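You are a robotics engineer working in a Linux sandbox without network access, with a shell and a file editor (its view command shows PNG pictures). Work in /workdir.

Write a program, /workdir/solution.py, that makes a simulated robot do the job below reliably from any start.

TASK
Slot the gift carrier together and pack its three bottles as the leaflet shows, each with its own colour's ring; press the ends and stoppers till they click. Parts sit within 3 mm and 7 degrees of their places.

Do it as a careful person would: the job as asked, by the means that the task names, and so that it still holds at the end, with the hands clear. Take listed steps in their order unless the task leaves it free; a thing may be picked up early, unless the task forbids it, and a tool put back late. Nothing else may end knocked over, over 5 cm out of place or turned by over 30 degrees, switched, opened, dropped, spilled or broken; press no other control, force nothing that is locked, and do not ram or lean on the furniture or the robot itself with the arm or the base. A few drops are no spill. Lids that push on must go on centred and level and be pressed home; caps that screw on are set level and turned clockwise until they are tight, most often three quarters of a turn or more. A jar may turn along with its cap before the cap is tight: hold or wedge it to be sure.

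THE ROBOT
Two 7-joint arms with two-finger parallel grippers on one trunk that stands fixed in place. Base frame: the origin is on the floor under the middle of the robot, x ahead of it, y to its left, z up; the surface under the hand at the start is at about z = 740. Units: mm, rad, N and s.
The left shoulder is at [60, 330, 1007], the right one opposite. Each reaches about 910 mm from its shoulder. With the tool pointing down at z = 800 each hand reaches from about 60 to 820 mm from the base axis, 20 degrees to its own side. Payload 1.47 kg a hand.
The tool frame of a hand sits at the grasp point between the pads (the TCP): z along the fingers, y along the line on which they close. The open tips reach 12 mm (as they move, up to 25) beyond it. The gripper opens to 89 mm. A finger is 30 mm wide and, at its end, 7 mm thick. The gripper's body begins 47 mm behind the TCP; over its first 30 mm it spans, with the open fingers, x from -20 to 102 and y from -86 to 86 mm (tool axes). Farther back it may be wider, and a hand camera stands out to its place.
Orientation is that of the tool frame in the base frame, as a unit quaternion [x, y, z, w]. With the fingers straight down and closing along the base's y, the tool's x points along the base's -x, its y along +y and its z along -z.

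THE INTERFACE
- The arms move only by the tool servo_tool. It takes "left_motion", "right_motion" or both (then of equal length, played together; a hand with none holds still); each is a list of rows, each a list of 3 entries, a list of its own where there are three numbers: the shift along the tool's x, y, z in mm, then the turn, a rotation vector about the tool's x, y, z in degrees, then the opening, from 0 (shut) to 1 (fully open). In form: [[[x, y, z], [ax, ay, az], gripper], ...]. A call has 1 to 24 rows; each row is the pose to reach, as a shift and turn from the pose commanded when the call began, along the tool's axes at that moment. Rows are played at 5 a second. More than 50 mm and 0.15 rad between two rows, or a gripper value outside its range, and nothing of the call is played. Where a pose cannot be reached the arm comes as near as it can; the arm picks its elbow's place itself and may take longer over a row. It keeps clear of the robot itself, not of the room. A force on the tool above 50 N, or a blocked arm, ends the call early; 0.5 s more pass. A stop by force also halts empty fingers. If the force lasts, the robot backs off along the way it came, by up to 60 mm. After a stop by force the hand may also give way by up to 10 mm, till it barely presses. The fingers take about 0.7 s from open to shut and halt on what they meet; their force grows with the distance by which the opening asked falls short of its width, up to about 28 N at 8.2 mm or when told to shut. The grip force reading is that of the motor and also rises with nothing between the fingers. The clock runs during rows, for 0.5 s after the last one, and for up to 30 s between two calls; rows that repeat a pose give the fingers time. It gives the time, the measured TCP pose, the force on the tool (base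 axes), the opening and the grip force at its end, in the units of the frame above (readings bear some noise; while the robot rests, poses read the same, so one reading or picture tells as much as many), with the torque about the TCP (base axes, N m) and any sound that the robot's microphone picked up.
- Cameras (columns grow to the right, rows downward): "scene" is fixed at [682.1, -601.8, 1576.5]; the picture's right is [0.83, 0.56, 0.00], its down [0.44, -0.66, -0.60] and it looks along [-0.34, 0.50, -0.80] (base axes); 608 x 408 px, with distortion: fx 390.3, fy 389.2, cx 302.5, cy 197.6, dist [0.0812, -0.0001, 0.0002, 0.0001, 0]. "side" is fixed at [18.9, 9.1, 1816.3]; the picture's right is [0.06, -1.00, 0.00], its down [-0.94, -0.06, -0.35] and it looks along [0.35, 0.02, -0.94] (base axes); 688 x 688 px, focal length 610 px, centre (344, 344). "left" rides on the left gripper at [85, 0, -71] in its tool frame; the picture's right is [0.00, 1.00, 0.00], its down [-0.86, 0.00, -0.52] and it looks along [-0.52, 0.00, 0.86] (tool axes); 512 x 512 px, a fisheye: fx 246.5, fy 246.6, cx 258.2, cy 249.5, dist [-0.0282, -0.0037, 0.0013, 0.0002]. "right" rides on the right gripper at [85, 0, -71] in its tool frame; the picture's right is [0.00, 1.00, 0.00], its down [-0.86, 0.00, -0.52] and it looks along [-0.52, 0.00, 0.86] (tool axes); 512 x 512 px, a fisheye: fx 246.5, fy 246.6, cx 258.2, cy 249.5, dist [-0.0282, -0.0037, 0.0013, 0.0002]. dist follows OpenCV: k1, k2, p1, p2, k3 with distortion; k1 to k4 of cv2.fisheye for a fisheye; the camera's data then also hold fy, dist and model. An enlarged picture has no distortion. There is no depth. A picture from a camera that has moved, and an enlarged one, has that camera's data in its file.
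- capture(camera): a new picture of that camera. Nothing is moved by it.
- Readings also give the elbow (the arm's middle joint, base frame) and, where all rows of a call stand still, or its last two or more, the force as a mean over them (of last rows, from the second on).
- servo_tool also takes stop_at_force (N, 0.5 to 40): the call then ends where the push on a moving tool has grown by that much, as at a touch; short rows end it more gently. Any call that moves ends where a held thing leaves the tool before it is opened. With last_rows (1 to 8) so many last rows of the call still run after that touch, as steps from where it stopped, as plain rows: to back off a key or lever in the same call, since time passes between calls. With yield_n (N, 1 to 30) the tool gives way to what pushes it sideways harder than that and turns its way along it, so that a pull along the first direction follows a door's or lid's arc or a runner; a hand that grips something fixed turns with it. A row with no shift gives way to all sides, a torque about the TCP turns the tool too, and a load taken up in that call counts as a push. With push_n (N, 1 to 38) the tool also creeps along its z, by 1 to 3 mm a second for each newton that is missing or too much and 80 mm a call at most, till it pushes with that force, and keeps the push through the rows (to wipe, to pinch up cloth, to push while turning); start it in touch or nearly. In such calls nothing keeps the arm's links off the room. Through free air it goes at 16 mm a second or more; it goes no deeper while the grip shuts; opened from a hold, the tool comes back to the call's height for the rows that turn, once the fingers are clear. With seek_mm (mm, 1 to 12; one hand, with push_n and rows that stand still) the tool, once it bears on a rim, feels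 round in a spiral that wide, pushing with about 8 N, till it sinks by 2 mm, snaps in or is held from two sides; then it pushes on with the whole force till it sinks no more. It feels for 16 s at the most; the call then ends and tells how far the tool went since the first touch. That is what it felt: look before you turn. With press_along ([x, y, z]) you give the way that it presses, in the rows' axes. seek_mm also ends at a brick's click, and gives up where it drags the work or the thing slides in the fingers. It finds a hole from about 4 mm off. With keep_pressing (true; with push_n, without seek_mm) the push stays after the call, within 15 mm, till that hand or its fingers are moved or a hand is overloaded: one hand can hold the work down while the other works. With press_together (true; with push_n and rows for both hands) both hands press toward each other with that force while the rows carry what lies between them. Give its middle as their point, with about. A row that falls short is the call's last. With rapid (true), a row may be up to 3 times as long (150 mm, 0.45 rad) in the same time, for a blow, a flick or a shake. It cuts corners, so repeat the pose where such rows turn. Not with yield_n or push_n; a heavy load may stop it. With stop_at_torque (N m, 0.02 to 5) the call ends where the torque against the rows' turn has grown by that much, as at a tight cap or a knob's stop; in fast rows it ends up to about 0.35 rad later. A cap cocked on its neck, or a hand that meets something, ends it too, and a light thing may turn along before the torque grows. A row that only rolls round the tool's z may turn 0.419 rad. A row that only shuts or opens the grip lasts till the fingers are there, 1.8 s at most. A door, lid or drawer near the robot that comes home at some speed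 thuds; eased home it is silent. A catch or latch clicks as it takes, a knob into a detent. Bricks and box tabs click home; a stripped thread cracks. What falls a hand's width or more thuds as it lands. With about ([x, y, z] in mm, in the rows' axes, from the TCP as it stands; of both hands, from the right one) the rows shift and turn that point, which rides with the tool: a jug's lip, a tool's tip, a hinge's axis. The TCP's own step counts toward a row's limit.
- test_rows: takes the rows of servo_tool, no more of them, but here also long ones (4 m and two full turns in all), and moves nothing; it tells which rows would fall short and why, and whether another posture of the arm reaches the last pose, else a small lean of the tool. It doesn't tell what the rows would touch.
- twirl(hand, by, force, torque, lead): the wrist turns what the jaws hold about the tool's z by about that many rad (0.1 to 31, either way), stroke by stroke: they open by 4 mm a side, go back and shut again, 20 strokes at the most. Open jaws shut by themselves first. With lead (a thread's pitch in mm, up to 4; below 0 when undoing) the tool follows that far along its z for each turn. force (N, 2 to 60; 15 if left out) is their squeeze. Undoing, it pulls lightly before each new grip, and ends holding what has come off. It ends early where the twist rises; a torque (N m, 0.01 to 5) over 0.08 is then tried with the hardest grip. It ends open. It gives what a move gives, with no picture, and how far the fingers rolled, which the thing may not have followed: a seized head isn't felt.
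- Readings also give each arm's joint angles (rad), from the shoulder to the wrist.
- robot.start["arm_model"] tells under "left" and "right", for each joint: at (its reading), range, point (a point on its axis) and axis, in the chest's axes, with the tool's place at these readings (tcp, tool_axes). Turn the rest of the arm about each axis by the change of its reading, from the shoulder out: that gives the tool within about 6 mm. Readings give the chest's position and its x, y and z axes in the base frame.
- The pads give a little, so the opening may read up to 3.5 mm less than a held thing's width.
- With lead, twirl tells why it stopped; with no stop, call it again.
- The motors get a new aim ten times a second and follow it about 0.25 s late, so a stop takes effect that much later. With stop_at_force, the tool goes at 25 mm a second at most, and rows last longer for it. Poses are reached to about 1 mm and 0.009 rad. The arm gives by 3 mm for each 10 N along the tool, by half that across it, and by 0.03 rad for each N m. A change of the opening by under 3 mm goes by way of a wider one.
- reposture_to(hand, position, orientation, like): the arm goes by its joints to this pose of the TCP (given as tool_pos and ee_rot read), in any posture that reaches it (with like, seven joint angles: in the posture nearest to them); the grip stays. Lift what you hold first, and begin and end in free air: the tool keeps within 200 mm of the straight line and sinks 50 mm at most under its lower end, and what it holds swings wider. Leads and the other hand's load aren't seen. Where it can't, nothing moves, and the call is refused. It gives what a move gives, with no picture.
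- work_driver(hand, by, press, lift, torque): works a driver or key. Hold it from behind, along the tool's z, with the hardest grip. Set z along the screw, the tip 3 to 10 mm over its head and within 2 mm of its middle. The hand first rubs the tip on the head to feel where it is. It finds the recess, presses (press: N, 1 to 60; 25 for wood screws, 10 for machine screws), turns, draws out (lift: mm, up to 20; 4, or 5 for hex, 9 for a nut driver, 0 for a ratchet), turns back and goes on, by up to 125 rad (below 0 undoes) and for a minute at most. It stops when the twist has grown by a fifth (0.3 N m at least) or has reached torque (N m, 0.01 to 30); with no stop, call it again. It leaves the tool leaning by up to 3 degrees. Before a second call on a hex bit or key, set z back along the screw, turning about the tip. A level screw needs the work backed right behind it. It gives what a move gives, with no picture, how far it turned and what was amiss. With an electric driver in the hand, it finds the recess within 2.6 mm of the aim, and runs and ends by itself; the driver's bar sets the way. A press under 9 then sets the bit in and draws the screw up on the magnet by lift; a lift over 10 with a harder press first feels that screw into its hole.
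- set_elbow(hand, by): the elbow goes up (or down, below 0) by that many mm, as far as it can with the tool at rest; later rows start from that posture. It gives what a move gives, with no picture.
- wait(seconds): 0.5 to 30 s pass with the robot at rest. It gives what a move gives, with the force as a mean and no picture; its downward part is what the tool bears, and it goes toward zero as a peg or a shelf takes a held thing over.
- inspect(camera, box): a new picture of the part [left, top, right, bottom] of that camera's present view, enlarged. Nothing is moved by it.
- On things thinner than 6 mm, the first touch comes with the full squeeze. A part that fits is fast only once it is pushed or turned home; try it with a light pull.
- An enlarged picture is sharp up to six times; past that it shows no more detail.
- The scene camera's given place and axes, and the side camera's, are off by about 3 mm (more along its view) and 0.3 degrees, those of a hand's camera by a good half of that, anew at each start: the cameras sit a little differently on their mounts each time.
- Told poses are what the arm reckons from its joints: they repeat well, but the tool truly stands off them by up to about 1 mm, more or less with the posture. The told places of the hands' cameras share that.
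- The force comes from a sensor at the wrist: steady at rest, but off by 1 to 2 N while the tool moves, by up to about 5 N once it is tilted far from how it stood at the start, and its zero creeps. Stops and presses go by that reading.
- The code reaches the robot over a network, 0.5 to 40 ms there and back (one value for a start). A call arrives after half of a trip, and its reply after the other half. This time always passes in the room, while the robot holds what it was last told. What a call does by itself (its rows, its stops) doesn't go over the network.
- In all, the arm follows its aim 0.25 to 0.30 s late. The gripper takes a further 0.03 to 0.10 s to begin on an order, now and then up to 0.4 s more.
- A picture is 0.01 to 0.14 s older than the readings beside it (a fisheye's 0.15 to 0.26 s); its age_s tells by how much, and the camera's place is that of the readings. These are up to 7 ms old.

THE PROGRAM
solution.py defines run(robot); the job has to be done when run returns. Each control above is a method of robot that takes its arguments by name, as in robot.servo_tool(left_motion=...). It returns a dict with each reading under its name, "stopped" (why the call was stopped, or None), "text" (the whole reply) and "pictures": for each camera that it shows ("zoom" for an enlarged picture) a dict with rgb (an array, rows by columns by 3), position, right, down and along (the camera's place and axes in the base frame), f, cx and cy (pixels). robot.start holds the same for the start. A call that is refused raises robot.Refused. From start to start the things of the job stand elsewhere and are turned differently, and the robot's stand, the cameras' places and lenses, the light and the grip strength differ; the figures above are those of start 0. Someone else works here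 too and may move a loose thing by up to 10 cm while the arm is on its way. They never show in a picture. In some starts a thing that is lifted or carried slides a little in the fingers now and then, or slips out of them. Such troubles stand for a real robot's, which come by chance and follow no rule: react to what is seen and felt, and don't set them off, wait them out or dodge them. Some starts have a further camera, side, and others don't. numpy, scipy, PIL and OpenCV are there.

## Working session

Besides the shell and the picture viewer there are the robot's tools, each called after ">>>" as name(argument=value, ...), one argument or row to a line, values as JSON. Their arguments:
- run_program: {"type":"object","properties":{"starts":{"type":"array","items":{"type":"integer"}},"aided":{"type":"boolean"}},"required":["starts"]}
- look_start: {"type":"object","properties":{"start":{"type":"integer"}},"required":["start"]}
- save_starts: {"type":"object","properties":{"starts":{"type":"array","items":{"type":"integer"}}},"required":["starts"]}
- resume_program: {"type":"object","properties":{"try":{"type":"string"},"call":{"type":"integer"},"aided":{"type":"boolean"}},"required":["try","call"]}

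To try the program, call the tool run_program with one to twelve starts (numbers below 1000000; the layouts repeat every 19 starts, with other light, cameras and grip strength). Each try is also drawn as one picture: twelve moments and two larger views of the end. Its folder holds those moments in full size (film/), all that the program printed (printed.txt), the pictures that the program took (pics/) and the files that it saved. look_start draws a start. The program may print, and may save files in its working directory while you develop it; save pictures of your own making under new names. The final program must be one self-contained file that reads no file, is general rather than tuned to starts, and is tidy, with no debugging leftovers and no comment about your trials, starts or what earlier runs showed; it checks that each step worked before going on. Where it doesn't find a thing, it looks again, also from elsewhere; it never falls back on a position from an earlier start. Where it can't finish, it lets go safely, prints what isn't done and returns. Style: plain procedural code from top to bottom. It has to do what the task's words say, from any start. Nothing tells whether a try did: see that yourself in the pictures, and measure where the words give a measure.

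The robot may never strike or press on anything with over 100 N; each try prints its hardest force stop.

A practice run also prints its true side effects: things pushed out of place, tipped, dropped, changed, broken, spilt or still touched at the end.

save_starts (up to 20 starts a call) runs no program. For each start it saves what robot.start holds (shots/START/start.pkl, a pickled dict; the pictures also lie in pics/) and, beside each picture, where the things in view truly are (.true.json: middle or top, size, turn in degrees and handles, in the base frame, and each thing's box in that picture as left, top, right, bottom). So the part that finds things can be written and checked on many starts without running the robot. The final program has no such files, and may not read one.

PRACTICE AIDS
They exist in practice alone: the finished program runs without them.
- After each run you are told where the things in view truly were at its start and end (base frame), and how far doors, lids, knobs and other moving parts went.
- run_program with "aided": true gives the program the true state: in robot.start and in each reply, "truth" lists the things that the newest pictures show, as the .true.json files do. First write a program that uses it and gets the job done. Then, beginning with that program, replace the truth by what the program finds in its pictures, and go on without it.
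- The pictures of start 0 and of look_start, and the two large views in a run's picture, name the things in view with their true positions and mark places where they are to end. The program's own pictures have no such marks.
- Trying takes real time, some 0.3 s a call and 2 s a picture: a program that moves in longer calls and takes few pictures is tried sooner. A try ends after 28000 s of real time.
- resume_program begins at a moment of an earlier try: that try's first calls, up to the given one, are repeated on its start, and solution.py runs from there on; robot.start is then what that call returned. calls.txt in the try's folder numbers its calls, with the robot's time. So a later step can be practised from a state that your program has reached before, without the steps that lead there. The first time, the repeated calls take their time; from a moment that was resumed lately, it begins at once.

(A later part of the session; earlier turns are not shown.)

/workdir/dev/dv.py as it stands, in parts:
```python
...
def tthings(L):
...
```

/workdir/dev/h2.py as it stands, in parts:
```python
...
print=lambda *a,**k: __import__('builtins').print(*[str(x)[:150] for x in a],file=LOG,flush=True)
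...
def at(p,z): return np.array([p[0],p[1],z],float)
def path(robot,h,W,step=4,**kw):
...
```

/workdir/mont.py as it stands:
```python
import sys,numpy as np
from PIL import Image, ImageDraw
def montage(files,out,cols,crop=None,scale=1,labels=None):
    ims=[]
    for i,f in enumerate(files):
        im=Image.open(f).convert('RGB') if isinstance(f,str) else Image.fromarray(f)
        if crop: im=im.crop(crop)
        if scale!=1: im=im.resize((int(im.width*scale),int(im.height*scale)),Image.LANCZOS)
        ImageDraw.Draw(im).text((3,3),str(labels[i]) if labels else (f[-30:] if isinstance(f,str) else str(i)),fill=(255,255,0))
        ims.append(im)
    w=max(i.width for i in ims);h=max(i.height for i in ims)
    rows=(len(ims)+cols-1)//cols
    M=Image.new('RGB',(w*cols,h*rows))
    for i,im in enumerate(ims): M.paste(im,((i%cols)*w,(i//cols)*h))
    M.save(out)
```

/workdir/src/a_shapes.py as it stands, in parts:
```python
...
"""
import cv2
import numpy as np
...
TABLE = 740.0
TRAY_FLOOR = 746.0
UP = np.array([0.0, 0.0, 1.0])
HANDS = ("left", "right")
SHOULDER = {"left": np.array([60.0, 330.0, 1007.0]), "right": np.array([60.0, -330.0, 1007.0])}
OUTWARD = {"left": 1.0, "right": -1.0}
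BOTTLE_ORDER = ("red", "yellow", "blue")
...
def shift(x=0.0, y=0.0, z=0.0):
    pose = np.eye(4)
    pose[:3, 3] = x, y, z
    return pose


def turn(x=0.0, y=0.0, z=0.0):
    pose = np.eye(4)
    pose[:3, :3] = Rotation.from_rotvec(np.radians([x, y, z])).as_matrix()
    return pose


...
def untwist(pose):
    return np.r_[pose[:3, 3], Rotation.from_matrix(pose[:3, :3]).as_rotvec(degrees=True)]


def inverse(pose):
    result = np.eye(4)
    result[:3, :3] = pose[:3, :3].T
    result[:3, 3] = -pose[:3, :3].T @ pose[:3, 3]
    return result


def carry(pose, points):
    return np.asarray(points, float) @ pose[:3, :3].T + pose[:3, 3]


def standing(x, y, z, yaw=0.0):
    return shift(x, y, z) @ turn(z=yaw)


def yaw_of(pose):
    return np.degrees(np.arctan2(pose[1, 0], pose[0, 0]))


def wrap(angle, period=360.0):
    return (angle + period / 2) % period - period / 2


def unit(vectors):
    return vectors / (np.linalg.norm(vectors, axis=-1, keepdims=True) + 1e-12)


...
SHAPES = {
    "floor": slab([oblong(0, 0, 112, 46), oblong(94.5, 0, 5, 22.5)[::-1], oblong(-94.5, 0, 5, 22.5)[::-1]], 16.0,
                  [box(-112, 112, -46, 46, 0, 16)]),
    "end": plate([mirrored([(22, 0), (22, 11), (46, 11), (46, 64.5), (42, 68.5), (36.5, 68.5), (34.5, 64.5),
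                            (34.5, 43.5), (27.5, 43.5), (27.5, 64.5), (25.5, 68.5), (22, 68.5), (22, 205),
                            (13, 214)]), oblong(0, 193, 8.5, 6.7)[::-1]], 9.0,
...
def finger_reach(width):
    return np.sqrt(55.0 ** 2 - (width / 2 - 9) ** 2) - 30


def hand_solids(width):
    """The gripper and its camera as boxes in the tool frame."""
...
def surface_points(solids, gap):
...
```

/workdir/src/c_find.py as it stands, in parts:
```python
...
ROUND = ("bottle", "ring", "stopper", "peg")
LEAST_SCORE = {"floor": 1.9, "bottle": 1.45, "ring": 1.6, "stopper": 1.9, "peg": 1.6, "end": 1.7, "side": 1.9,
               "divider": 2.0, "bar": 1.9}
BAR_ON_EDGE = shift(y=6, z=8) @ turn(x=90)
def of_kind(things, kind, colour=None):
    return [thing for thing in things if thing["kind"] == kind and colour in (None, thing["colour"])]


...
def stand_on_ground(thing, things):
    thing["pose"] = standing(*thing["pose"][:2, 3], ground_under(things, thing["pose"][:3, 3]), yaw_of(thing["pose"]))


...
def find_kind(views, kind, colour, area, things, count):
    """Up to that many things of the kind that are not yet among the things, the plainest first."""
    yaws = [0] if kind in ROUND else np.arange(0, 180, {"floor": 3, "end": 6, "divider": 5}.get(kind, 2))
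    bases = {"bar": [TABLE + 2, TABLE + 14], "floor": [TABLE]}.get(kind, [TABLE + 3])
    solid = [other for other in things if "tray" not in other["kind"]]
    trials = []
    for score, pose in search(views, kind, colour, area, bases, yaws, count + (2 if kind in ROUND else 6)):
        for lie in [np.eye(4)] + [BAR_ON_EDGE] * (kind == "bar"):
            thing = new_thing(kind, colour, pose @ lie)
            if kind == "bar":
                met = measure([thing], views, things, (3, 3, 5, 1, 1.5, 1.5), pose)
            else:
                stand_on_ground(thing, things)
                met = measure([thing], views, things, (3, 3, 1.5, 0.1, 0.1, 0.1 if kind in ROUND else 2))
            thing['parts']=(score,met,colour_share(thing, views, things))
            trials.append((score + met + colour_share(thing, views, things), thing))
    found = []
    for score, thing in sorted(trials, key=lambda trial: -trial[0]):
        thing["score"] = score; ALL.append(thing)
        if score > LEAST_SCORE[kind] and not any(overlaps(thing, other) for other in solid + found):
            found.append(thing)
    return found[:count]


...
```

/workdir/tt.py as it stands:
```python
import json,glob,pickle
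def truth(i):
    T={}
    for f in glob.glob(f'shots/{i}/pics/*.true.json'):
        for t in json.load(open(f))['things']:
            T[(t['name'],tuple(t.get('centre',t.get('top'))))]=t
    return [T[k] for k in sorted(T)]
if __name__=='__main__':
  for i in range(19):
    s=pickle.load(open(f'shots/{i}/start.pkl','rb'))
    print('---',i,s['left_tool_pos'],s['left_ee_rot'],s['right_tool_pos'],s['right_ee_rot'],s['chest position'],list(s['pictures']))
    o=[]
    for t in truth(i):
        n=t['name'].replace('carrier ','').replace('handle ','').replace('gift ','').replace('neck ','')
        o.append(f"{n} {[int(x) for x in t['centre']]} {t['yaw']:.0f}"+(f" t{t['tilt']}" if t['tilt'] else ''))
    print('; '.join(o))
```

```bash
cd /workdir; python3 - <<'E'
s=open('src/c_find.py').read()
s=s.replace("trials.append((score + met + colour","trials.append((score + 2 * met + colour")
s=s.replace('''{"floor": 1.9, "bottle": 1.45, "ring": 1.6, "stopper": 1.9, "peg": 1.6, "end": 1.7, "side": 1.9,
               "divider": 2.0, "bar": 1.9}''','''{"floor": 2.3, "bottle": 1.85, "ring": 2.0, "stopper": 2.35, "peg": 2.0, "end": 2.1, "side": 2.3,
               "divider": 2.4, "bar": 2.3}''')
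open('src/c_find.py','w').write(s)
E
cat > src/d_plan.py <<'E'


# ---------------------------------------------------------------- room to move
# The room is a map of heights. Copy n of it has everything grown by n cells.

MAP_CORNER, MAP_SIZE = np.array([-200.0, -1000.0]), (750, 1000)
SKINS = {kind: surface_points(shape["solids"], 1.6) for kind, shape in SHAPES.items()}
LOADS = {kind: surface_points(shape["solids"], 12.0) for kind, shape in SHAPES.items()}
FINGERS_DOWN = np.diag([1.0, -1.0, -1.0, 1.0])


def map_cells(points):
    return tuple(np.clip(np.round((points[..., :2] - MAP_CORNER) / GRID).astype(int), 0, np.array(MAP_SIZE) - 1).T)


def room_maps(cell, without=()):
    heights = np.full(MAP_SIZE, cell["unseen"], np.float32)
    for thing in cell["things"]:
        if thing["state"] != "held" and not any(thing is other for other in without):
            points = carry(thing["pose"], SKINS[thing["kind"]])
            np.maximum.at(heights, map_cells(points), points[:, 2].astype(np.float32))
    back, left = map_cells(cell["table"][[1, 3]])
    heights[back:], heights[:, left:] = 3000, 3000
    for shoulder in SHOULDER.values():
        cv2.circle(heights, [int(index) for index in map_cells(shoulder)[::-1]], int(95 / GRID), 1150, -1)
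    maps = [heights]
    for level in range(12):
        grown = cv2.dilate(maps[-1], cv2.getStructuringElement((cv2.MORPH_RECT, cv2.MORPH_CROSS)[level % 2], (3, 3)))
        maps.append(grown + np.float32(GRID / 4) * (grown > TRAY_FLOOR + 2))
    return np.array(maps)


def clearance(maps, points):
    rows, columns = map_cells(points)
    return GRID * ((points[:, 2] > maps[:, rows, columns]).all(1).sum() - 1)


@lru_cache(None)
def hand_points(*widths):
    solids = [hand_solids(width) for width in widths]
    points = np.concatenate([surface_points(solids[0][:6], 9.0)]
                            + [surface_points(each[[6, 7, 11, 12]], 4.0) for each in solids]
                            + [surface_points(each[[8, 9, 10, 13, 14, 15]], 8.0) for each in solids])
    return points[(points[:, 2] > -112) | (np.abs(points[:, 0]) > 30)]


def tool_over(point, heading, tilt=0.0):
    """The tool with its camera toward the heading and its fingers leaning that way by the tilt."""
    return standing(*point, heading) @ turn(y=-tilt) @ FINGERS_DOWN


def bearing_from(hand, point):
    return np.degrees(np.arctan2(*(point[:2] - SHOULDER[hand][:2])[::-1]))


def arm_joints(hand, tool):
    """The wrist, the elbow at its highest, and how much farther the arm could stretch."""
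    shoulder, fingers = SHOULDER[hand], tool[:3, 2]
    flange = tool[:3, 3] - 247 * fingers
    outward = (flange - shoulder) * [1, 1, 0]
    wrist = flange - 76 * unit(outward - outward @ fingers * fingers)
    span, line = np.linalg.norm(wrist - shoulder), unit(wrist - shoulder)
    along = (297.7 ** 2 - 351.2 ** 2 + span ** 2) / (2 * span)
    elbow = shoulder + along * line + np.sqrt(max(297.7 ** 2 - along ** 2, 0)) * unit(UP - line[2] * line)
    folded = min((wrist - shoulder) @ unit(outward) - 120, span - 200,
                 np.linalg.norm((flange - shoulder * [1, -1, 1])[:2]) - 270)
    return wrist, elbow, min(649 - span, folded)


def arm_points(hand, tool):
    wrist, elbow, _ = arm_joints(hand, tool)
    angles = np.arange(12) * np.pi / 6
    sleeve = np.concatenate([np.c_[42 * np.cos(angles), 42 * np.sin(angles), np.full(12, z)] for z in (-150, -200, -250)])
    outer = unit(np.cross(UP, wrist - SHOULDER[hand])) * OUTWARD[hand]
    parts, asides = np.meshgrid(np.linspace(0, 0.8, 10), [-55, -20, 20, 55, 90, 120])
    drops = np.where(np.abs(asides) < 30, 55, 35)
    forearm = wrist + parts[..., None] * (elbow - wrist) + asides[..., None] * outer - drops[..., None] * UP
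    return np.concatenate([carry(tool, sleeve), forearm.reshape(-1, 3)])


def height_needed(maps, hand, tool, points):
    """How high the tool must be to pass here, with these points that ride with it."""
    points = np.concatenate([carry(tool, points), arm_points(hand, tool)])
    return tool[2, 3] + (maps[-1][map_cells(points)] + 14 - points[:, 2]).max()


def at_height(pose, height):
    return shift(z=height - pose[2, 3]) @ pose


def station_cost(maps, hand, tool, points):
    """How awkward it is to hold the tool there; infinite where it cannot be."""
    wrist, elbow, spare = arm_joints(hand, tool)
    roll = abs(wrap(yaw_of(tool) - bearing_from(hand, tool[:3, 3] - 247 * tool[:3, 2])))
    if spare < 14 or roll > 152:
        return np.inf
    room, arm_room = clearance(maps, carry(tool, points)), clearance(maps, arm_points(hand, tool))
    if room < 2 or arm_room < 6:
        return np.inf
    bend = np.degrees(np.arccos(unit(wrist - elbow) @ tool[:3, 2]))
    crossing = max(0.0, -OUTWARD[hand] * tool[1, 3]) / 250
    return 10 / room + 30 / arm_room + 40 / spare + (roll / 150) ** 4 + max(0.0, 28 - bend) / 8 + crossing


def route(maps, hand, start, goal, points, roll=None):
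    """Poses that lead from start to goal, over everything and round the shoulder; None if there are none."""
    ends = []
    for pose in (start, goal):
        bearing = bearing_from(hand, pose[:3, 3])
        ends.append(np.r_[bearing, np.linalg.norm((pose[:3, 3] - SHOULDER[hand])[:2]), pose[2, 3],
                          wrap(yaw_of(pose) - bearing), untwist(turn(z=-yaw_of(pose)) @ pose @ FINGERS_DOWN)[3:]])
    if roll is not None:
        ends[0][3] = roll + wrap(ends[0][3] - roll)
    change = ends[1] - ends[0]
    best = np.inf, None
    for pull, lateness in [(0, 1), (70, 1), (0, 3), (0, 1 / 3), (150, 1), (150, 3), (150, 1 / 3), (250, 1), (-80, 1)]:
        length = np.linalg.norm((goal - start)[:2, 3]) * 1.2 + 3 * abs(pull) + 4 * np.abs(change[3:]).max()
        poses = []
        for part in np.linspace(0, 1, int(length / 16) + 2):
            bearing, radius, height = ends[0][:3] + part * change[:3]
            turned = 1 - (1 - part) ** (1 / lateness) if lateness < 1 else part ** lateness
            radius -= pull * min(1.0, 4 * part, 4 * (1 - part))
            heading, *lean = ends[0][3:] + turned * change[3:]
            poses.append(standing(*SHOULDER[hand][:2], height, bearing) @ standing(radius, 0, 0, heading)
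                         @ turn(*lean) @ FINGERS_DOWN)
        needs = np.array([max(pose[2, 3], height_needed(maps, hand, pose, points)) for pose in poses])
        needs = np.maximum(needs, np.maximum(np.r_[needs[1:], 0], np.r_[0, needs[:-1]]))
        needs = np.minimum(np.maximum.accumulate(needs), np.maximum.accumulate(needs[::-1])[::-1])
        poses = [at_height(pose, height) for pose, height in zip(poses, needs)]
        spare = min(arm_joints(hand, pose)[2] for pose in poses)
        cost = 60 / spare + needs.max() / 200 + abs(pull) / 150 + 0.3 * (lateness != 1)
        if spare > 6 and cost < best[0]:
            best = cost, poses
        if spare > 40:
            break
    return best[1]


# ---------------------------------------------------------------- grips and places
# For each kind: its width, the height of the fingertips on it, and the places along it.

GRIPS = {"end": (9.0, 174.0, [0]), "side": (6.0, 24.0, [0, -12, 12, -24, 24]), "divider": (6.0, 24.0, [0]),
         "bottle": (26.0, 131.0, [0]), "ring": (46.0, 2.0, [0]), "stopper": (27.5, 13.5, [0]),
         "peg": (13.0, 23.0, [0]), "bar": (16.0, 2.0, [-117, 117])}
TILTS = {0: 0.0, 14: 0.6, 27: 1.4, 38: 3.0, -14: 1.2}
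BAR_TRAVEL = 236.0


def grip_pose(kind, along, tilt):
    """The tool in the thing's frame. A leaning finger's low corner stays near the same height."""
    width, tips, _ = GRIPS[kind]
    corner = np.sign(tilt) * min(10.0, abs(tilt) / 2) * (kind in ("ring", "stopper", "peg", "bar"))
    tips += (15.5 - abs(corner)) * np.sin(np.radians(abs(tilt))) * (corner != 0) * 0.8
    return tool_over((along, 0, tips), 0, tilt) @ shift(corner, 0, -finger_reach(width))


def turns_of(kind):
    return range(0, 360, 15 if kind in ROUND else 180)


def rise_cost(maps, hand, tool, points):
    spare = arm_joints(hand, at_height(tool, max(tool[2, 3] + 40, height_needed(maps, hand, tool, points))))[2]
    return 15 / spare if spare > 8 else np.inf


def loaded_points(kind, grip):
    return np.concatenate([hand_points(GRIPS[kind][0])[::3], carry(inverse(grip), LOADS[kind])])


def best_pick(maps, hand, thing, grip):
    width, load, options = GRIPS[thing["kind"]][0], loaded_points(thing["kind"], grip), []
    for angle in turns_of(thing["kind"]):
        tool = thing["pose"] @ turn(z=angle) @ grip
        for gap, extra in ((16.0, 0.0), (8.0, 1.5)):
            cost = station_cost(maps, hand, tool, hand_points(width + gap, width)) + extra
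            if cost < np.inf:
                options.append((cost + rise_cost(maps, hand, tool, load), {"turn": angle, "opening": width + gap}))
    return min(options, key=lambda option: option[0], default=(np.inf, None))


def best_place(maps, hand, kind, grip, place):
    """A place holds the thing's pose there, the gate's offset from that, and heights to let go at."""
    fingers, load, options = hand_points(GRIPS[kind][0] + 7), loaded_points(kind, grip), []
    for angle in turns_of(kind):
        seat = place["pose"] @ turn(z=angle)
        gate = shift(*(place["pose"][:3, :3] @ place["gate"])) @ seat
        if place.get("threaded"):
            stages = [seat @ shift(np.sign(grip[0, 3]) * back) for back in np.linspace(0, BAR_TRAVEL, 7)]
            gate = stages[-1] @ shift(np.sign(grip[0, 3]) * 15)
            cost = max(station_cost(maps, hand, stage @ grip, fingers[fingers[:, 2] < -15]) for stage in stages)
            options.append((cost + rise_cost(maps, hand, gate @ grip, load), {"seat": seat, "gate": gate, "drop": 0}))
        for drop in place["drops"]:
            cost = station_cost(maps, hand, shift(z=drop) @ seat @ grip, fingers) + (drop - place["drops"][0]) / 10
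            if cost < np.inf:
                cost += rise_cost(maps, hand, gate @ grip, load) + place.get("shun", np.zeros(3)) @ (seat @ grip)[:3, 0]
                options.append((cost, {"seat": seat, "gate": gate, "drop": drop}))
    return min(options, key=lambda option: option[0], default=(np.inf, None))


def plan_move(cell, thing, place, hands=HANDS, routed=True):
    """The least awkward way to take the thing to the place in one grip, or None."""
    kind, maps, options = thing["kind"], room_maps(cell, [thing]), []
    place_maps = room_maps(cell, [thing] + place["beside"]) if place.get("beside") else maps
    alongs = GRIPS[kind][2] if kind != "bar" or place.get("threaded") else [0, -45, 45, -90, 90]
    for hand, along, tilt in product(hands, alongs, TILTS):
        grip = grip_pose(kind, along, tilt)
        cost, pick = best_pick(maps, hand, thing, grip)
        if cost < np.inf:
            more, put = best_place(place_maps, hand, kind, grip, place)
            if more < np.inf:
                cost += more + TILTS[tilt] + abs(along) / 100
                options.append(dict(pick, **put, cost=cost, hand=hand, grip=grip, tilt=tilt, along=along))
    for plan in sorted(options, key=lambda option: option["cost"])[:8]:
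        start = shift(z=30) @ thing["pose"] @ turn(z=plan["turn"]) @ plan["grip"]
        if not routed or route(maps, plan["hand"], start, plan["gate"] @ plan["grip"], loaded_points(kind, plan["grip"])):
            return plan
    return None


def carrier_steps():
    """Kind, colour and pose on the floor of each part, in the leaflet's order."""
    cells = dict(zip(BOTTLE_ORDER, (62.4, 0.0, -62.4)))
    outer_first = sorted(cells, key=lambda colour: -abs(cells[colour]))
    return ([("end", "light", standing(x, 0, 5, 90)) for x in (94.5, -94.5)]
            + [("side", "light", standing(0, y, 23.5)) for y in (31, -31)]
            + [("divider", "dark", standing(x, 0, 33.5, 90)) for x in (31.25, -31.25)]
            + [("bottle", colour, standing(cells[colour], 0, 16)) for colour in outer_first]
            + [("ring", colour, standing(cells[colour], 0, 124)) for colour in cells]
            + [("stopper", "dark", standing(x, 0, 154)) for x in cells.values()]
            + [("bar", "dark", standing(0, 0, 192))]
            + [("peg", "green", standing(x, 0, 186)) for x in (106.6, -106.6)])


def place_on_carrier(things, kind, seat):
    floor = of_kind(things, "floor")[0]["pose"]
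    inward = inverse(seat)[:3, :3] @ [-np.sign(seat[0, 3]), 0, 0]
    place = {"pose": floor @ seat, "gate": np.array([0.0, 0.0, 35.0]), "drops": [0.0]}
    if kind == "side":
        place["gate"] = np.array([0.0, 16 * np.sign(seat[1, 3]), 76.0])
    if kind == "divider":
        place.update(gate=31 * inward + 62 * UP, beside=[end for end in of_kind(things, "end") if end["state"] == "set"])
    if kind == "bottle":
        place["gate"] = 30 * inward + 95 * UP
    if kind == "ring":
        place.update(gate=8 * inward + 65 * UP, drops=[5.0, 12.0, 20.0])
    if kind == "bar":
        place.update(threaded=True, drops=[])
    if kind == "peg":
        place.update(gate=45 * UP - 8 * inward, drops=[9.0, 11.5], shun=floor[:3, :3] @ inward)
    return place
E
sed -i 's/^import cv2$/from functools import lru_cache\nfrom itertools import product\n\nimport cv2/' src/a_shapes.py
cat > dev/t8.py <<'E'
import sys; sys.path.insert(0,'/workdir/dev')
from dv import *
def world(i):
    tb,W=pickle.load(open(f'v/w{i}.pkl','rb')); T=tthings(truth(i))
    W=[t for t in W if t['kind'] in('leaflet','parts tray','bottle tray','stopper')]+[t for t in T if t['kind']!='stopper']
    for t in W:
        if t['kind']=='stopper': stand_on_ground(t,W)
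        if t['kind']=='floor' and t['pose'][1,0]<0: t['pose']=t['pose']@turn(z=180)
    return dict(things=W,table=tb,unseen=TABLE)
if __name__=='__main__':
 for i in map(int,sys.argv[1:]):
    c=world(i); W=c['things']; o=[]; t0=time.time(); F=of_kind(W,'floor')[0]
    bar=of_kind(W,'bar')[0]
    if i in(0,1,3,7,18,8): bar['state']='held'
    for k,col,seat in carrier_steps():
        pl=place_on_carrier(W,k,seat); C=[t for t in of_kind(W,k,col) if t['state']=='loose']
        if not C: bar['pose']=pl['pose']; bar['state']='set'; m=room_maps(c,[bar]); b=min((best_place(m,h,k,grip_pose(k,a,t),pl)[0]+TILTS[t],h[0],t) for h in HANDS for a in(-117,117) for t in TILTS); o.append(f'(bar {b[0]:.0f}{b[1]}{b[2]})'); continue
        P=[(plan_move(c,t,pl),t) for t in C]; G=[p for p in P if p[0]]
        if G: p,t=min(G,key=lambda a:a[0]['cost']); o.append(f"{k[:3]}{p['cost']:.0f}{p['hand'][0]}"+(f"/{p['tilt']}" if p['tilt'] else '')+(f"a{p['along']}" if p['along'] else '')+(f"d{p['drop']:.0f}" if k=='ring' and p['drop']>5 else ''))
        else:
            t=C[0]; m=room_maps(c,[t]); m2=room_maps(c,[t]+pl.get('beside',[]))
            pk=''.join(h[0] for h in HANDS if min(best_pick(m,h,t,grip_pose(k,a,tl))[0] for a in GRIPS[k][2] for tl in TILTS)<99)
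            pu=''.join(h[0] for h in HANDS if min(best_place(m2,h,k,grip_pose(k,a,tl),pl)[0] for a in GRIPS[k][2] for tl in TILTS)<99)
            o.append(f'**{k.upper()}[{pk}>{pu}]')
        t['pose']=pl['pose']; t['state']='set'
    print(i,f"{time.time()-t0:.0f}s ({F['pose'][0,3]:.0f},{F['pose'][1,3]:.0f},{yaw_of(F['pose']):.0f})",*o,flush=True)
E
python3 dev/t8.py $(seq 0 9) > v/o1 2>&1 & python3 dev/t8.py $(seq 10 18) > v/o2 2>&1; wait; cat v/o1 v/o2
```

```text
0 7s (338,83,99) end8l end4l **SIDE[l>lr] **SIDE[lr>lr] div5l div5l bot6r/14 bot6l/14 bot5r rin8r/14 rin6r rin8r/14 sto5l sto6r sto10l/-14 (bar 2r0) peg6l peg11r/14
1 8s (548,107,94) end8l end4l sid6la-24 sid6la-24 div5l div5l bot6l/14 bot6l/14 bot5r/14 rin8l/14 rin8r/27 rin9r/14 sto5l sto6l sto7l/14 (bar 2l0) peg6l/-14 peg6l/14
2 7s (530,31,91) end8l end5l sid5la-24 sid6la-24 div6l div5l bot6r/14 bot5l/14 bot5r rin9r/27 rin15r/38d12 rin8r/14 sto6r sto7r sto8r/-14 bar5ra-117 peg5l/-14 peg8l/14
3 6s (590,76,88) end8l end5l/14 sid5la-24 sid9la-24 div9l/14 div6l/14 bot7r/27 bot6l/14 bot5l/14 rin9r/27 rin6ld12 rin9l/27 sto6l sto7r/14 sto7r (bar 2r0) peg6l/-14 peg12l/38
4 7s (438,67,89) end7l end4l **SIDE[lr>lr] **SIDE[lr>lr] div5l div4l bot6l/-14 bot6r/-14 bot4r rin7l/14 rin6r/14 rin7l/14 sto6l sto6r sto6r bar9r/27a117 peg6l/-14 peg9l/-14
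5 7s (492,0,117) end8l end5l sid6la-24 sid6la-24 div5l div5l bot6r/14 bot6r/14 bot4r rin8r/14 rin6r rin6r/14 sto6r sto6r sto6r bar6la-117 peg6l peg7r/-14
6 7s (595,-95,90) end8l/14 end7l/27 sid7la-24 sid8ra-24 div6l div8l/14 bot5r/14 bot6r/14 bot5r rin6r/14 rin6r/14 rin7r/14 sto6r sto6r sto12r/38 bar8ra-117 peg6l/-14 peg6r/-14
7 7s (627,15,90) end8l/14 end6l/14 sid6la-24 **SIDE[lr>] div5l div5l bot7r/27 bot10l/38 bot5r/14 rin8r/27 rin7r/14 rin7r sto10r/38 sto8r/27 sto9r/14 (bar 2l0) **PEG[>lr] **PEG[>lr]
8 7s (537,32,7) end8l/14 end4l sid6la-24 sid9ra-24 div5l div5l bot6r/14 bot7r/-14 bot5r rin7r/14 rin5r/14 rin8r/-14 sto6l sto6l sto11l/14 (bar 2r0) peg6l/14 peg6l/-14
9 6s (392,-123,5) end8l end5l/14 sid7ra-24 sid9ra-24 div5l div5l bot5r/14 bot6r/-14 bot4r rin7r/14 rin5r rin10r/-14 sto5r sto6r sto14l/27 **BAR[l>r] peg6r/-14 peg6r
10 6s (413,69,3) end8l end4l **SIDE[lr>lr] **SIDE[lr>lr] div5l div5l bot5r/14 bot6l/14 bot4r rin7r/14 rin6ld12 rin14l/38 sto6r sto9l/14 sto12l/38 bar6la117 peg6l peg11l/38
11 7s (444,64,90) end7l end4l **SIDE[lr>lr] **SIDE[lr>lr] div5l div4l bot6r/14 bot5l/14 bot4r rin8r/14 rin5ld12 rin8r/-14 sto6l sto8r sto10l/27 bar6la117 peg5l/-14 peg7l/-14
12 7s (410,-111,139) end8l end6l/14 sid7ra-24 sid7ra-24 div6l div6l bot6r/14 bot5r/14 bot4r rin6r/14 rin6r/14 rin6r/14 sto5r sto5r sto6r bar6ra117 peg6r peg7r/-14
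13 7s (384,53,33) end7l end4l sid8ra-24 **SIDE[lr>lr] div5l div5l bot6l/14 bot6r/-14 bot4r rin6r/14 rin5l/14 rin6r/-14 sto6r sto6r sto9l/14 **BAR[>lr] peg6l/-14 peg6l
14 8s (533,41,6) end8l end4l sid6la-24 sid6la-24 div5l div5l bot6r/14 bot7r/-14 bot5r rin7r/14 rin5r rin8l/14 sto7r sto6r sto6r bar6la-117 peg8r/14 peg8l/27
15 7s (389,138,4) end7l end4l **SIDE[lr>lr] **SIDE[lr>lr] div5l div5l bot6r/14 bot6l/-14 bot5r rin7l/14 rin12l/27 rin8r/14 sto6r sto6r sto9l/-14 bar8l/27a117 peg5l peg6l
16 7s (420,53,92) end8l end4l sid6la-24 **SIDE[lr>lr] div5l div4l bot6r/14 bot6r/14 bot4r rin8r/14 rin5rd12 rin7l/14 sto6l sto7l sto7r bar6la-117 peg6l/-14 peg6l/-14
17 7s (565,8,5) end9l/14 end4l sid6la-24 sid6la-24 div5l div5l bot5r/14 bot7l/-14 bot5r/14 rin7r/14 rin5r/14 rin8r/-14 sto8r sto7r sto7r **BAR[>lr] peg7l/14 peg7l/-14
18 7s (538,81,97) end8l end5l/14 sid6la-24 sid6la-24 div5l div5l bot6r/14 bot7l/27 bot5r/14 rin9r/27 rin6r/14 rin13r/27 sto10r/38 sto8l/14 sto12l/-14 (bar 2l0) peg6l/-14 peg6l/14
```

```bash
cd /workdir; python3 - <<'E'
s=open('src/d_plan.py').read()
s=s.replace("TILTS = {0: 0.0, 14: 0.6, 27: 1.4, 38: 3.0, -14: 1.2}","TILTS = {0: 0.0, 14: 2.0, 27: 4.0, 38: 7.0, -14: 3.0}")
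s=s.replace("for pull, lateness in [(0, 1), (70, 1), (0, 3), (0, 1 / 3), (150, 1), (150, 3), (150, 1 / 3), (250, 1), (-80, 1)]:","for pull, lateness in product((0, 70, -70, 150, -150, 250), (1, 3, 1 / 3)):")
s=s.replace("        if spare > 40:\n","        if spare > 40 and needs.max() < 1200:\n")
open('src/d_plan.py','w').write(s)
E
cat > dev/t9.py <<'E'
import sys; sys.path.insert(0,'/workdir/dev')
from t8 import *
ims=[]
for i in (7,13,17,9,10,0):
    c=world(i); m=room_maps(c)[0]; im=cv2.applyColorMap(np.clip(np.sqrt(np.maximum(m-740,0))*16,0,255).astype(np.uint8),cv2.COLORMAP_TURBO)
    ims.append(np.ascontiguousarray(im[100:600,330:880][::-1,::-1,::-1]))
montage(ims,'v/a.png',3,scale=1.1)
E
python3 dev/t9.py; python3 dev/t8.py 0 4 7 > v/o1 2>&1 & python3 dev/t8.py 10 11 13 15 16 > v/o2 2>&1; wait; cat v/o1 v/o2
```

```text
0 7s (338,83,99) end8l end4l **SIDE[l>lr] **SIDE[lr>lr] div5l div5l bot8r/14 bot7l/14 bot5r rin10r/14 rin6r rin9r sto5l sto6r sto12l/-14 (bar 2r0) peg6l peg13r/14
4 8s (438,67,89) end7l end4l **SIDE[lr>lr] **SIDE[lr>lr] div5l div4l bot7l/14 bot8l/14 bot4r rin9l rin8r/14 rin9l/14 sto6l sto6r sto6r bar11r/14a117 peg7l peg11l/-14
7 10s (627,15,90) end8l end7l/14 sid6la-24 **SIDE[lr>] div5l div5l bot8r/14 bot14l/38 bot7r/14 rin10r/14 rin8rd12 rin7r sto13r/14 sto10r/14 sto10r/14 (bar 2l0) **PEG[>lr] **PEG[>lr]
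10 7s (413,69,3) end8l end4l **SIDE[lr>lr] **SIDE[lr>lr] div5l div5l bot7r/14 bot7l/14 bot4r rin9r/14 rin6ld12 rin17l/27 sto6r sto11l/14 sto16l/27 bar6la117 peg6l peg15r/27
11 9s (444,64,90) end7l end4l **SIDE[lr>lr] **SIDE[lr>lr] div5l div4l bot7r/14 bot7l/14 bot4r rin9r/14 rin5ld12 rin9r/-14 sto6l sto8r sto11l/14 bar6la117 peg6l peg9l/-14
13 7s (384,53,33) end7l end4l sid8ra-24 **SIDE[lr>lr] div5l div5l bot7l/14 bot8r/-14 bot4r rin8r/14 rin6ld12 rin8r/-14 sto6r sto6r sto11l/14 **BAR[>lr] peg6l peg7l
15 9s (389,138,4) end7l end4l **SIDE[lr>lr] **SIDE[lr>lr] div5l div5l bot7r/14 bot8l/-14 bot5r rin8l rin14l/27 rin9r/14 sto6r sto6r sto11l/-14 bar10l/14a117 peg5l peg6l
16 8s (420,53,92) end8l end4l sid6la-24 **SIDE[lr>lr] div5l div4l bot7r/14 bot7r/14 bot4r rin9r/14 rin5rd12 rin9r sto6l sto7l sto7r bar6la-117 peg6l peg8l/-14
```

View /workdir/v/a.png

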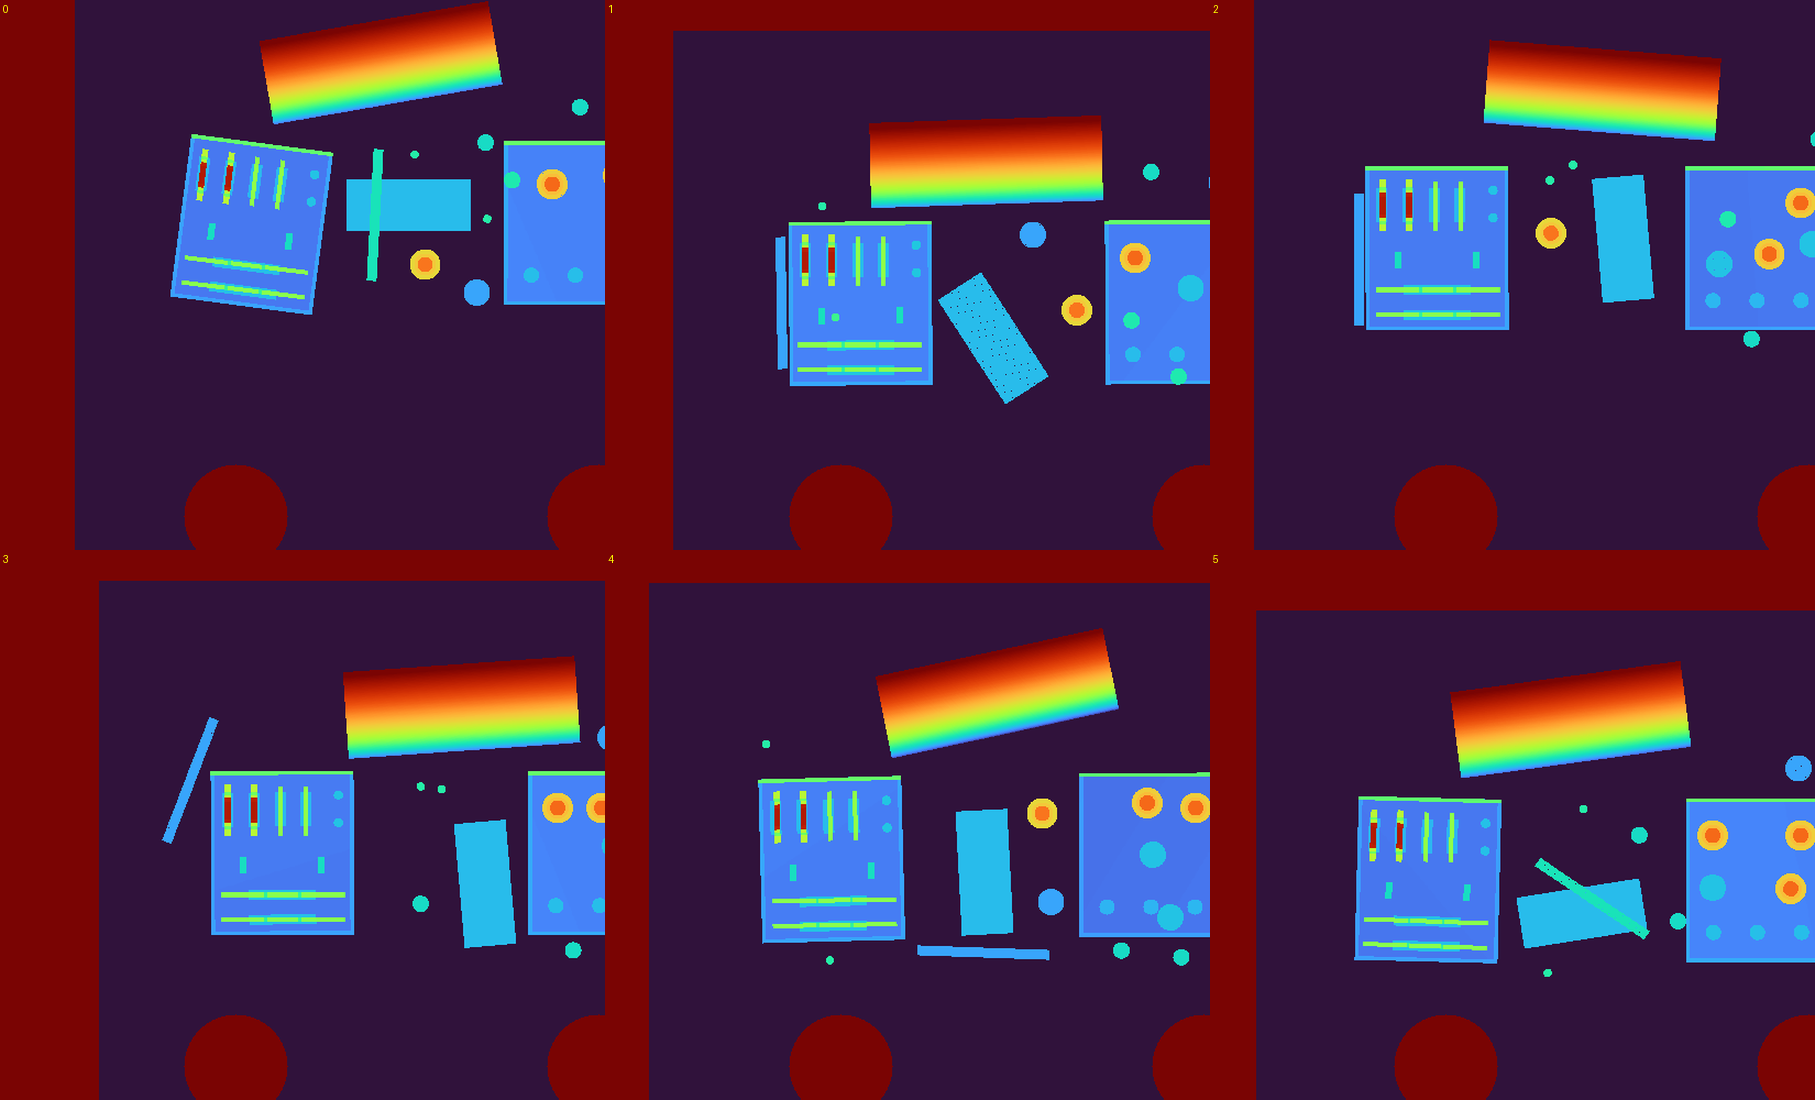

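```bash
cd /workdir; sed -i 's/surface_points(shape\["solids"\], 1.6)/surface_points(shape["solids"], 1.4)/' src/d_plan.py; cat > dev/t10.py <<'E'
import sys; sys.path.insert(0,'/workdir/dev')
from t8 import *
def why(m,h,tool,pts):
    w,e,sp=arm_joints(h,tool); roll=wrap(yaw_of(tool)-bearing_from(h,tool[:3,3]-247*tool[:3,2]))
    return f'[{sp:.0f} r{roll:.0f} c{clearance(m,carry(tool,pts)):.0f} a{clearance(m,arm_points(h,tool)):.0f}]'
for i in (4,7):
    c=world(i); W=c['things']; S=carrier_steps()
    if i==7: of_kind(W,'bar')[0]['state']='held'
    for (k,col,seat),t in zip(S[:2],of_kind(W,'end')): t['pose']=place_on_carrier(W,k,seat)['pose']; t['state']='set'
    for (k,col,seat),t in zip(S[2:4],of_kind(W,'side')):
        pl=place_on_carrier(W,k,seat); m=room_maps(c,[t])
        for a,tl in ((-24,0),(-12,0),(0,0),(-24,14),(0,14),(12,27)):
            g=grip_pose(k,a,tl); print(i,a,tl,'pick',*[why(m,'left',t['pose']@turn(z=r)@g,hand_points(22,6)) for r in(0,180)],'put',*[why(m,'left',pl['pose']@turn(z=r)@g,hand_points(13)) for r in(0,180)])
E
python3 dev/t10.py
```

```text
4 -24 0 pick [-3 r-98 c14 a-2] [-6 r92 c14 a-2] put [177 r129 c8 a24] [149 r-57 c6 a24]
4 -12 0 pick [-5 r-96 c14 a-2] [-6 r89 c14 a-2] put [170 r127 c-2 a24] [156 r-55 c-2 a24]
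4 0 0 pick [-5 r-93 c14 a-2] [-5 r87 c14 a-2] put [163 r126 c-2 a24] [163 r-54 c-2 a24]
4 -24 14 pick [14 r-111 c6 a-2] [4 r106 c6 a-2] put [193 r135 c-2 a0] [116 r-65 c-2 a0]
4 0 14 pick [6 r-107 c6 a-2] [-2 r101 c6 a-2] put [206 r132 c-2 a8] [126 r-62 c0 a10]
4 12 27 pick [22 r-115 c0 a-2] [9 r110 c0 a-2] put [178 r136 c-2 a-2] [106 r-68 c-2 a-2]
4 -24 0 pick [41 r-97 c16 a0] [39 r92 c16 a0] put [222 r124 c6 a24] [202 r-61 c8 a24]
4 -12 0 pick [40 r-95 c16 a0] [39 r89 c16 a0] put [220 r123 c-2 a24] [208 r-59 c-2 a24]
4 0 0 pick [39 r-93 c16 a0] [39 r87 c16 a0] put [214 r122 c-2 a24] [214 r-58 c-2 a24]
4 -24 14 pick [55 r-109 c6 a16] [47 r103 c6 a8] put [181 r130 c-2 a0] [172 r-68 c-2 a0]
4 0 14 pick [48 r-105 c6 a10] [42 r99 c6 a4] put [197 r128 c0 a10] [182 r-65 c-2 a8]
4 12 27 pick [62 r-112 c0 a24] [52 r107 c0 a24] put [166 r132 c-2 a-2] [163 r-71 c-2 a-2]
7 -24 0 pick [141 r-98 c14 a24] [137 r88 c14 a24] put [88 r122 c4 a24] [113 r-62 c6 a24]
7 -12 0 pick [139 r-97 c14 a24] [137 r86 c14 a24] put [95 r121 c-2 a24] [107 r-61 c-2 a24]
7 0 0 pick [138 r-95 c14 a24] [138 r85 c14 a24] put [101 r120 c-2 a24] [101 r-60 c-2 a24]
7 -24 14 pick [155 r-107 c6 a24] [139 r97 c6 a24] put [50 r127 c-2 a0] [142 r-67 c-2 a0]
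7 0 14 pick [149 r-104 c6 a24] [137 r94 c6 a24] put [64 r125 c0 a8] [132 r-65 c-2 a8]
7 12 27 pick [162 r-110 c0 a24] [142 r100 c0 a24] put [35 r128 c-2 a-2] [150 r-69 c-2 a-2]
7 -24 0 pick [186 r-98 c14 a24] [182 r88 c14 a24] put [35 r120 c6 a24] [58 r-64 c6 a24]
7 -12 0 pick [184 r-96 c14 a24] [182 r87 c14 a24] put [41 r119 c-2 a24] [52 r-63 c-2 a24]
7 0 0 pick [183 r-95 c14 a24] [183 r85 c14 a24] put [47 r118 c-2 a24] [47 r-62 c-2 a24]
7 -24 14 pick [199 r-106 c6 a24] [184 r97 c6 a24] put [-0 r124 c-2 a0] [84 r-69 c-2 a0]
7 0 14 pick [193 r-103 c6 a24] [182 r94 c6 a24] put [13 r122 c0 a10] [76 r-67 c-2 a8]
7 12 27 pick [204 r-108 c0 a24] [186 r99 c0 a24] put [-13 r125 c-2 a-2] [92 r-71 c-2 a-2]
```

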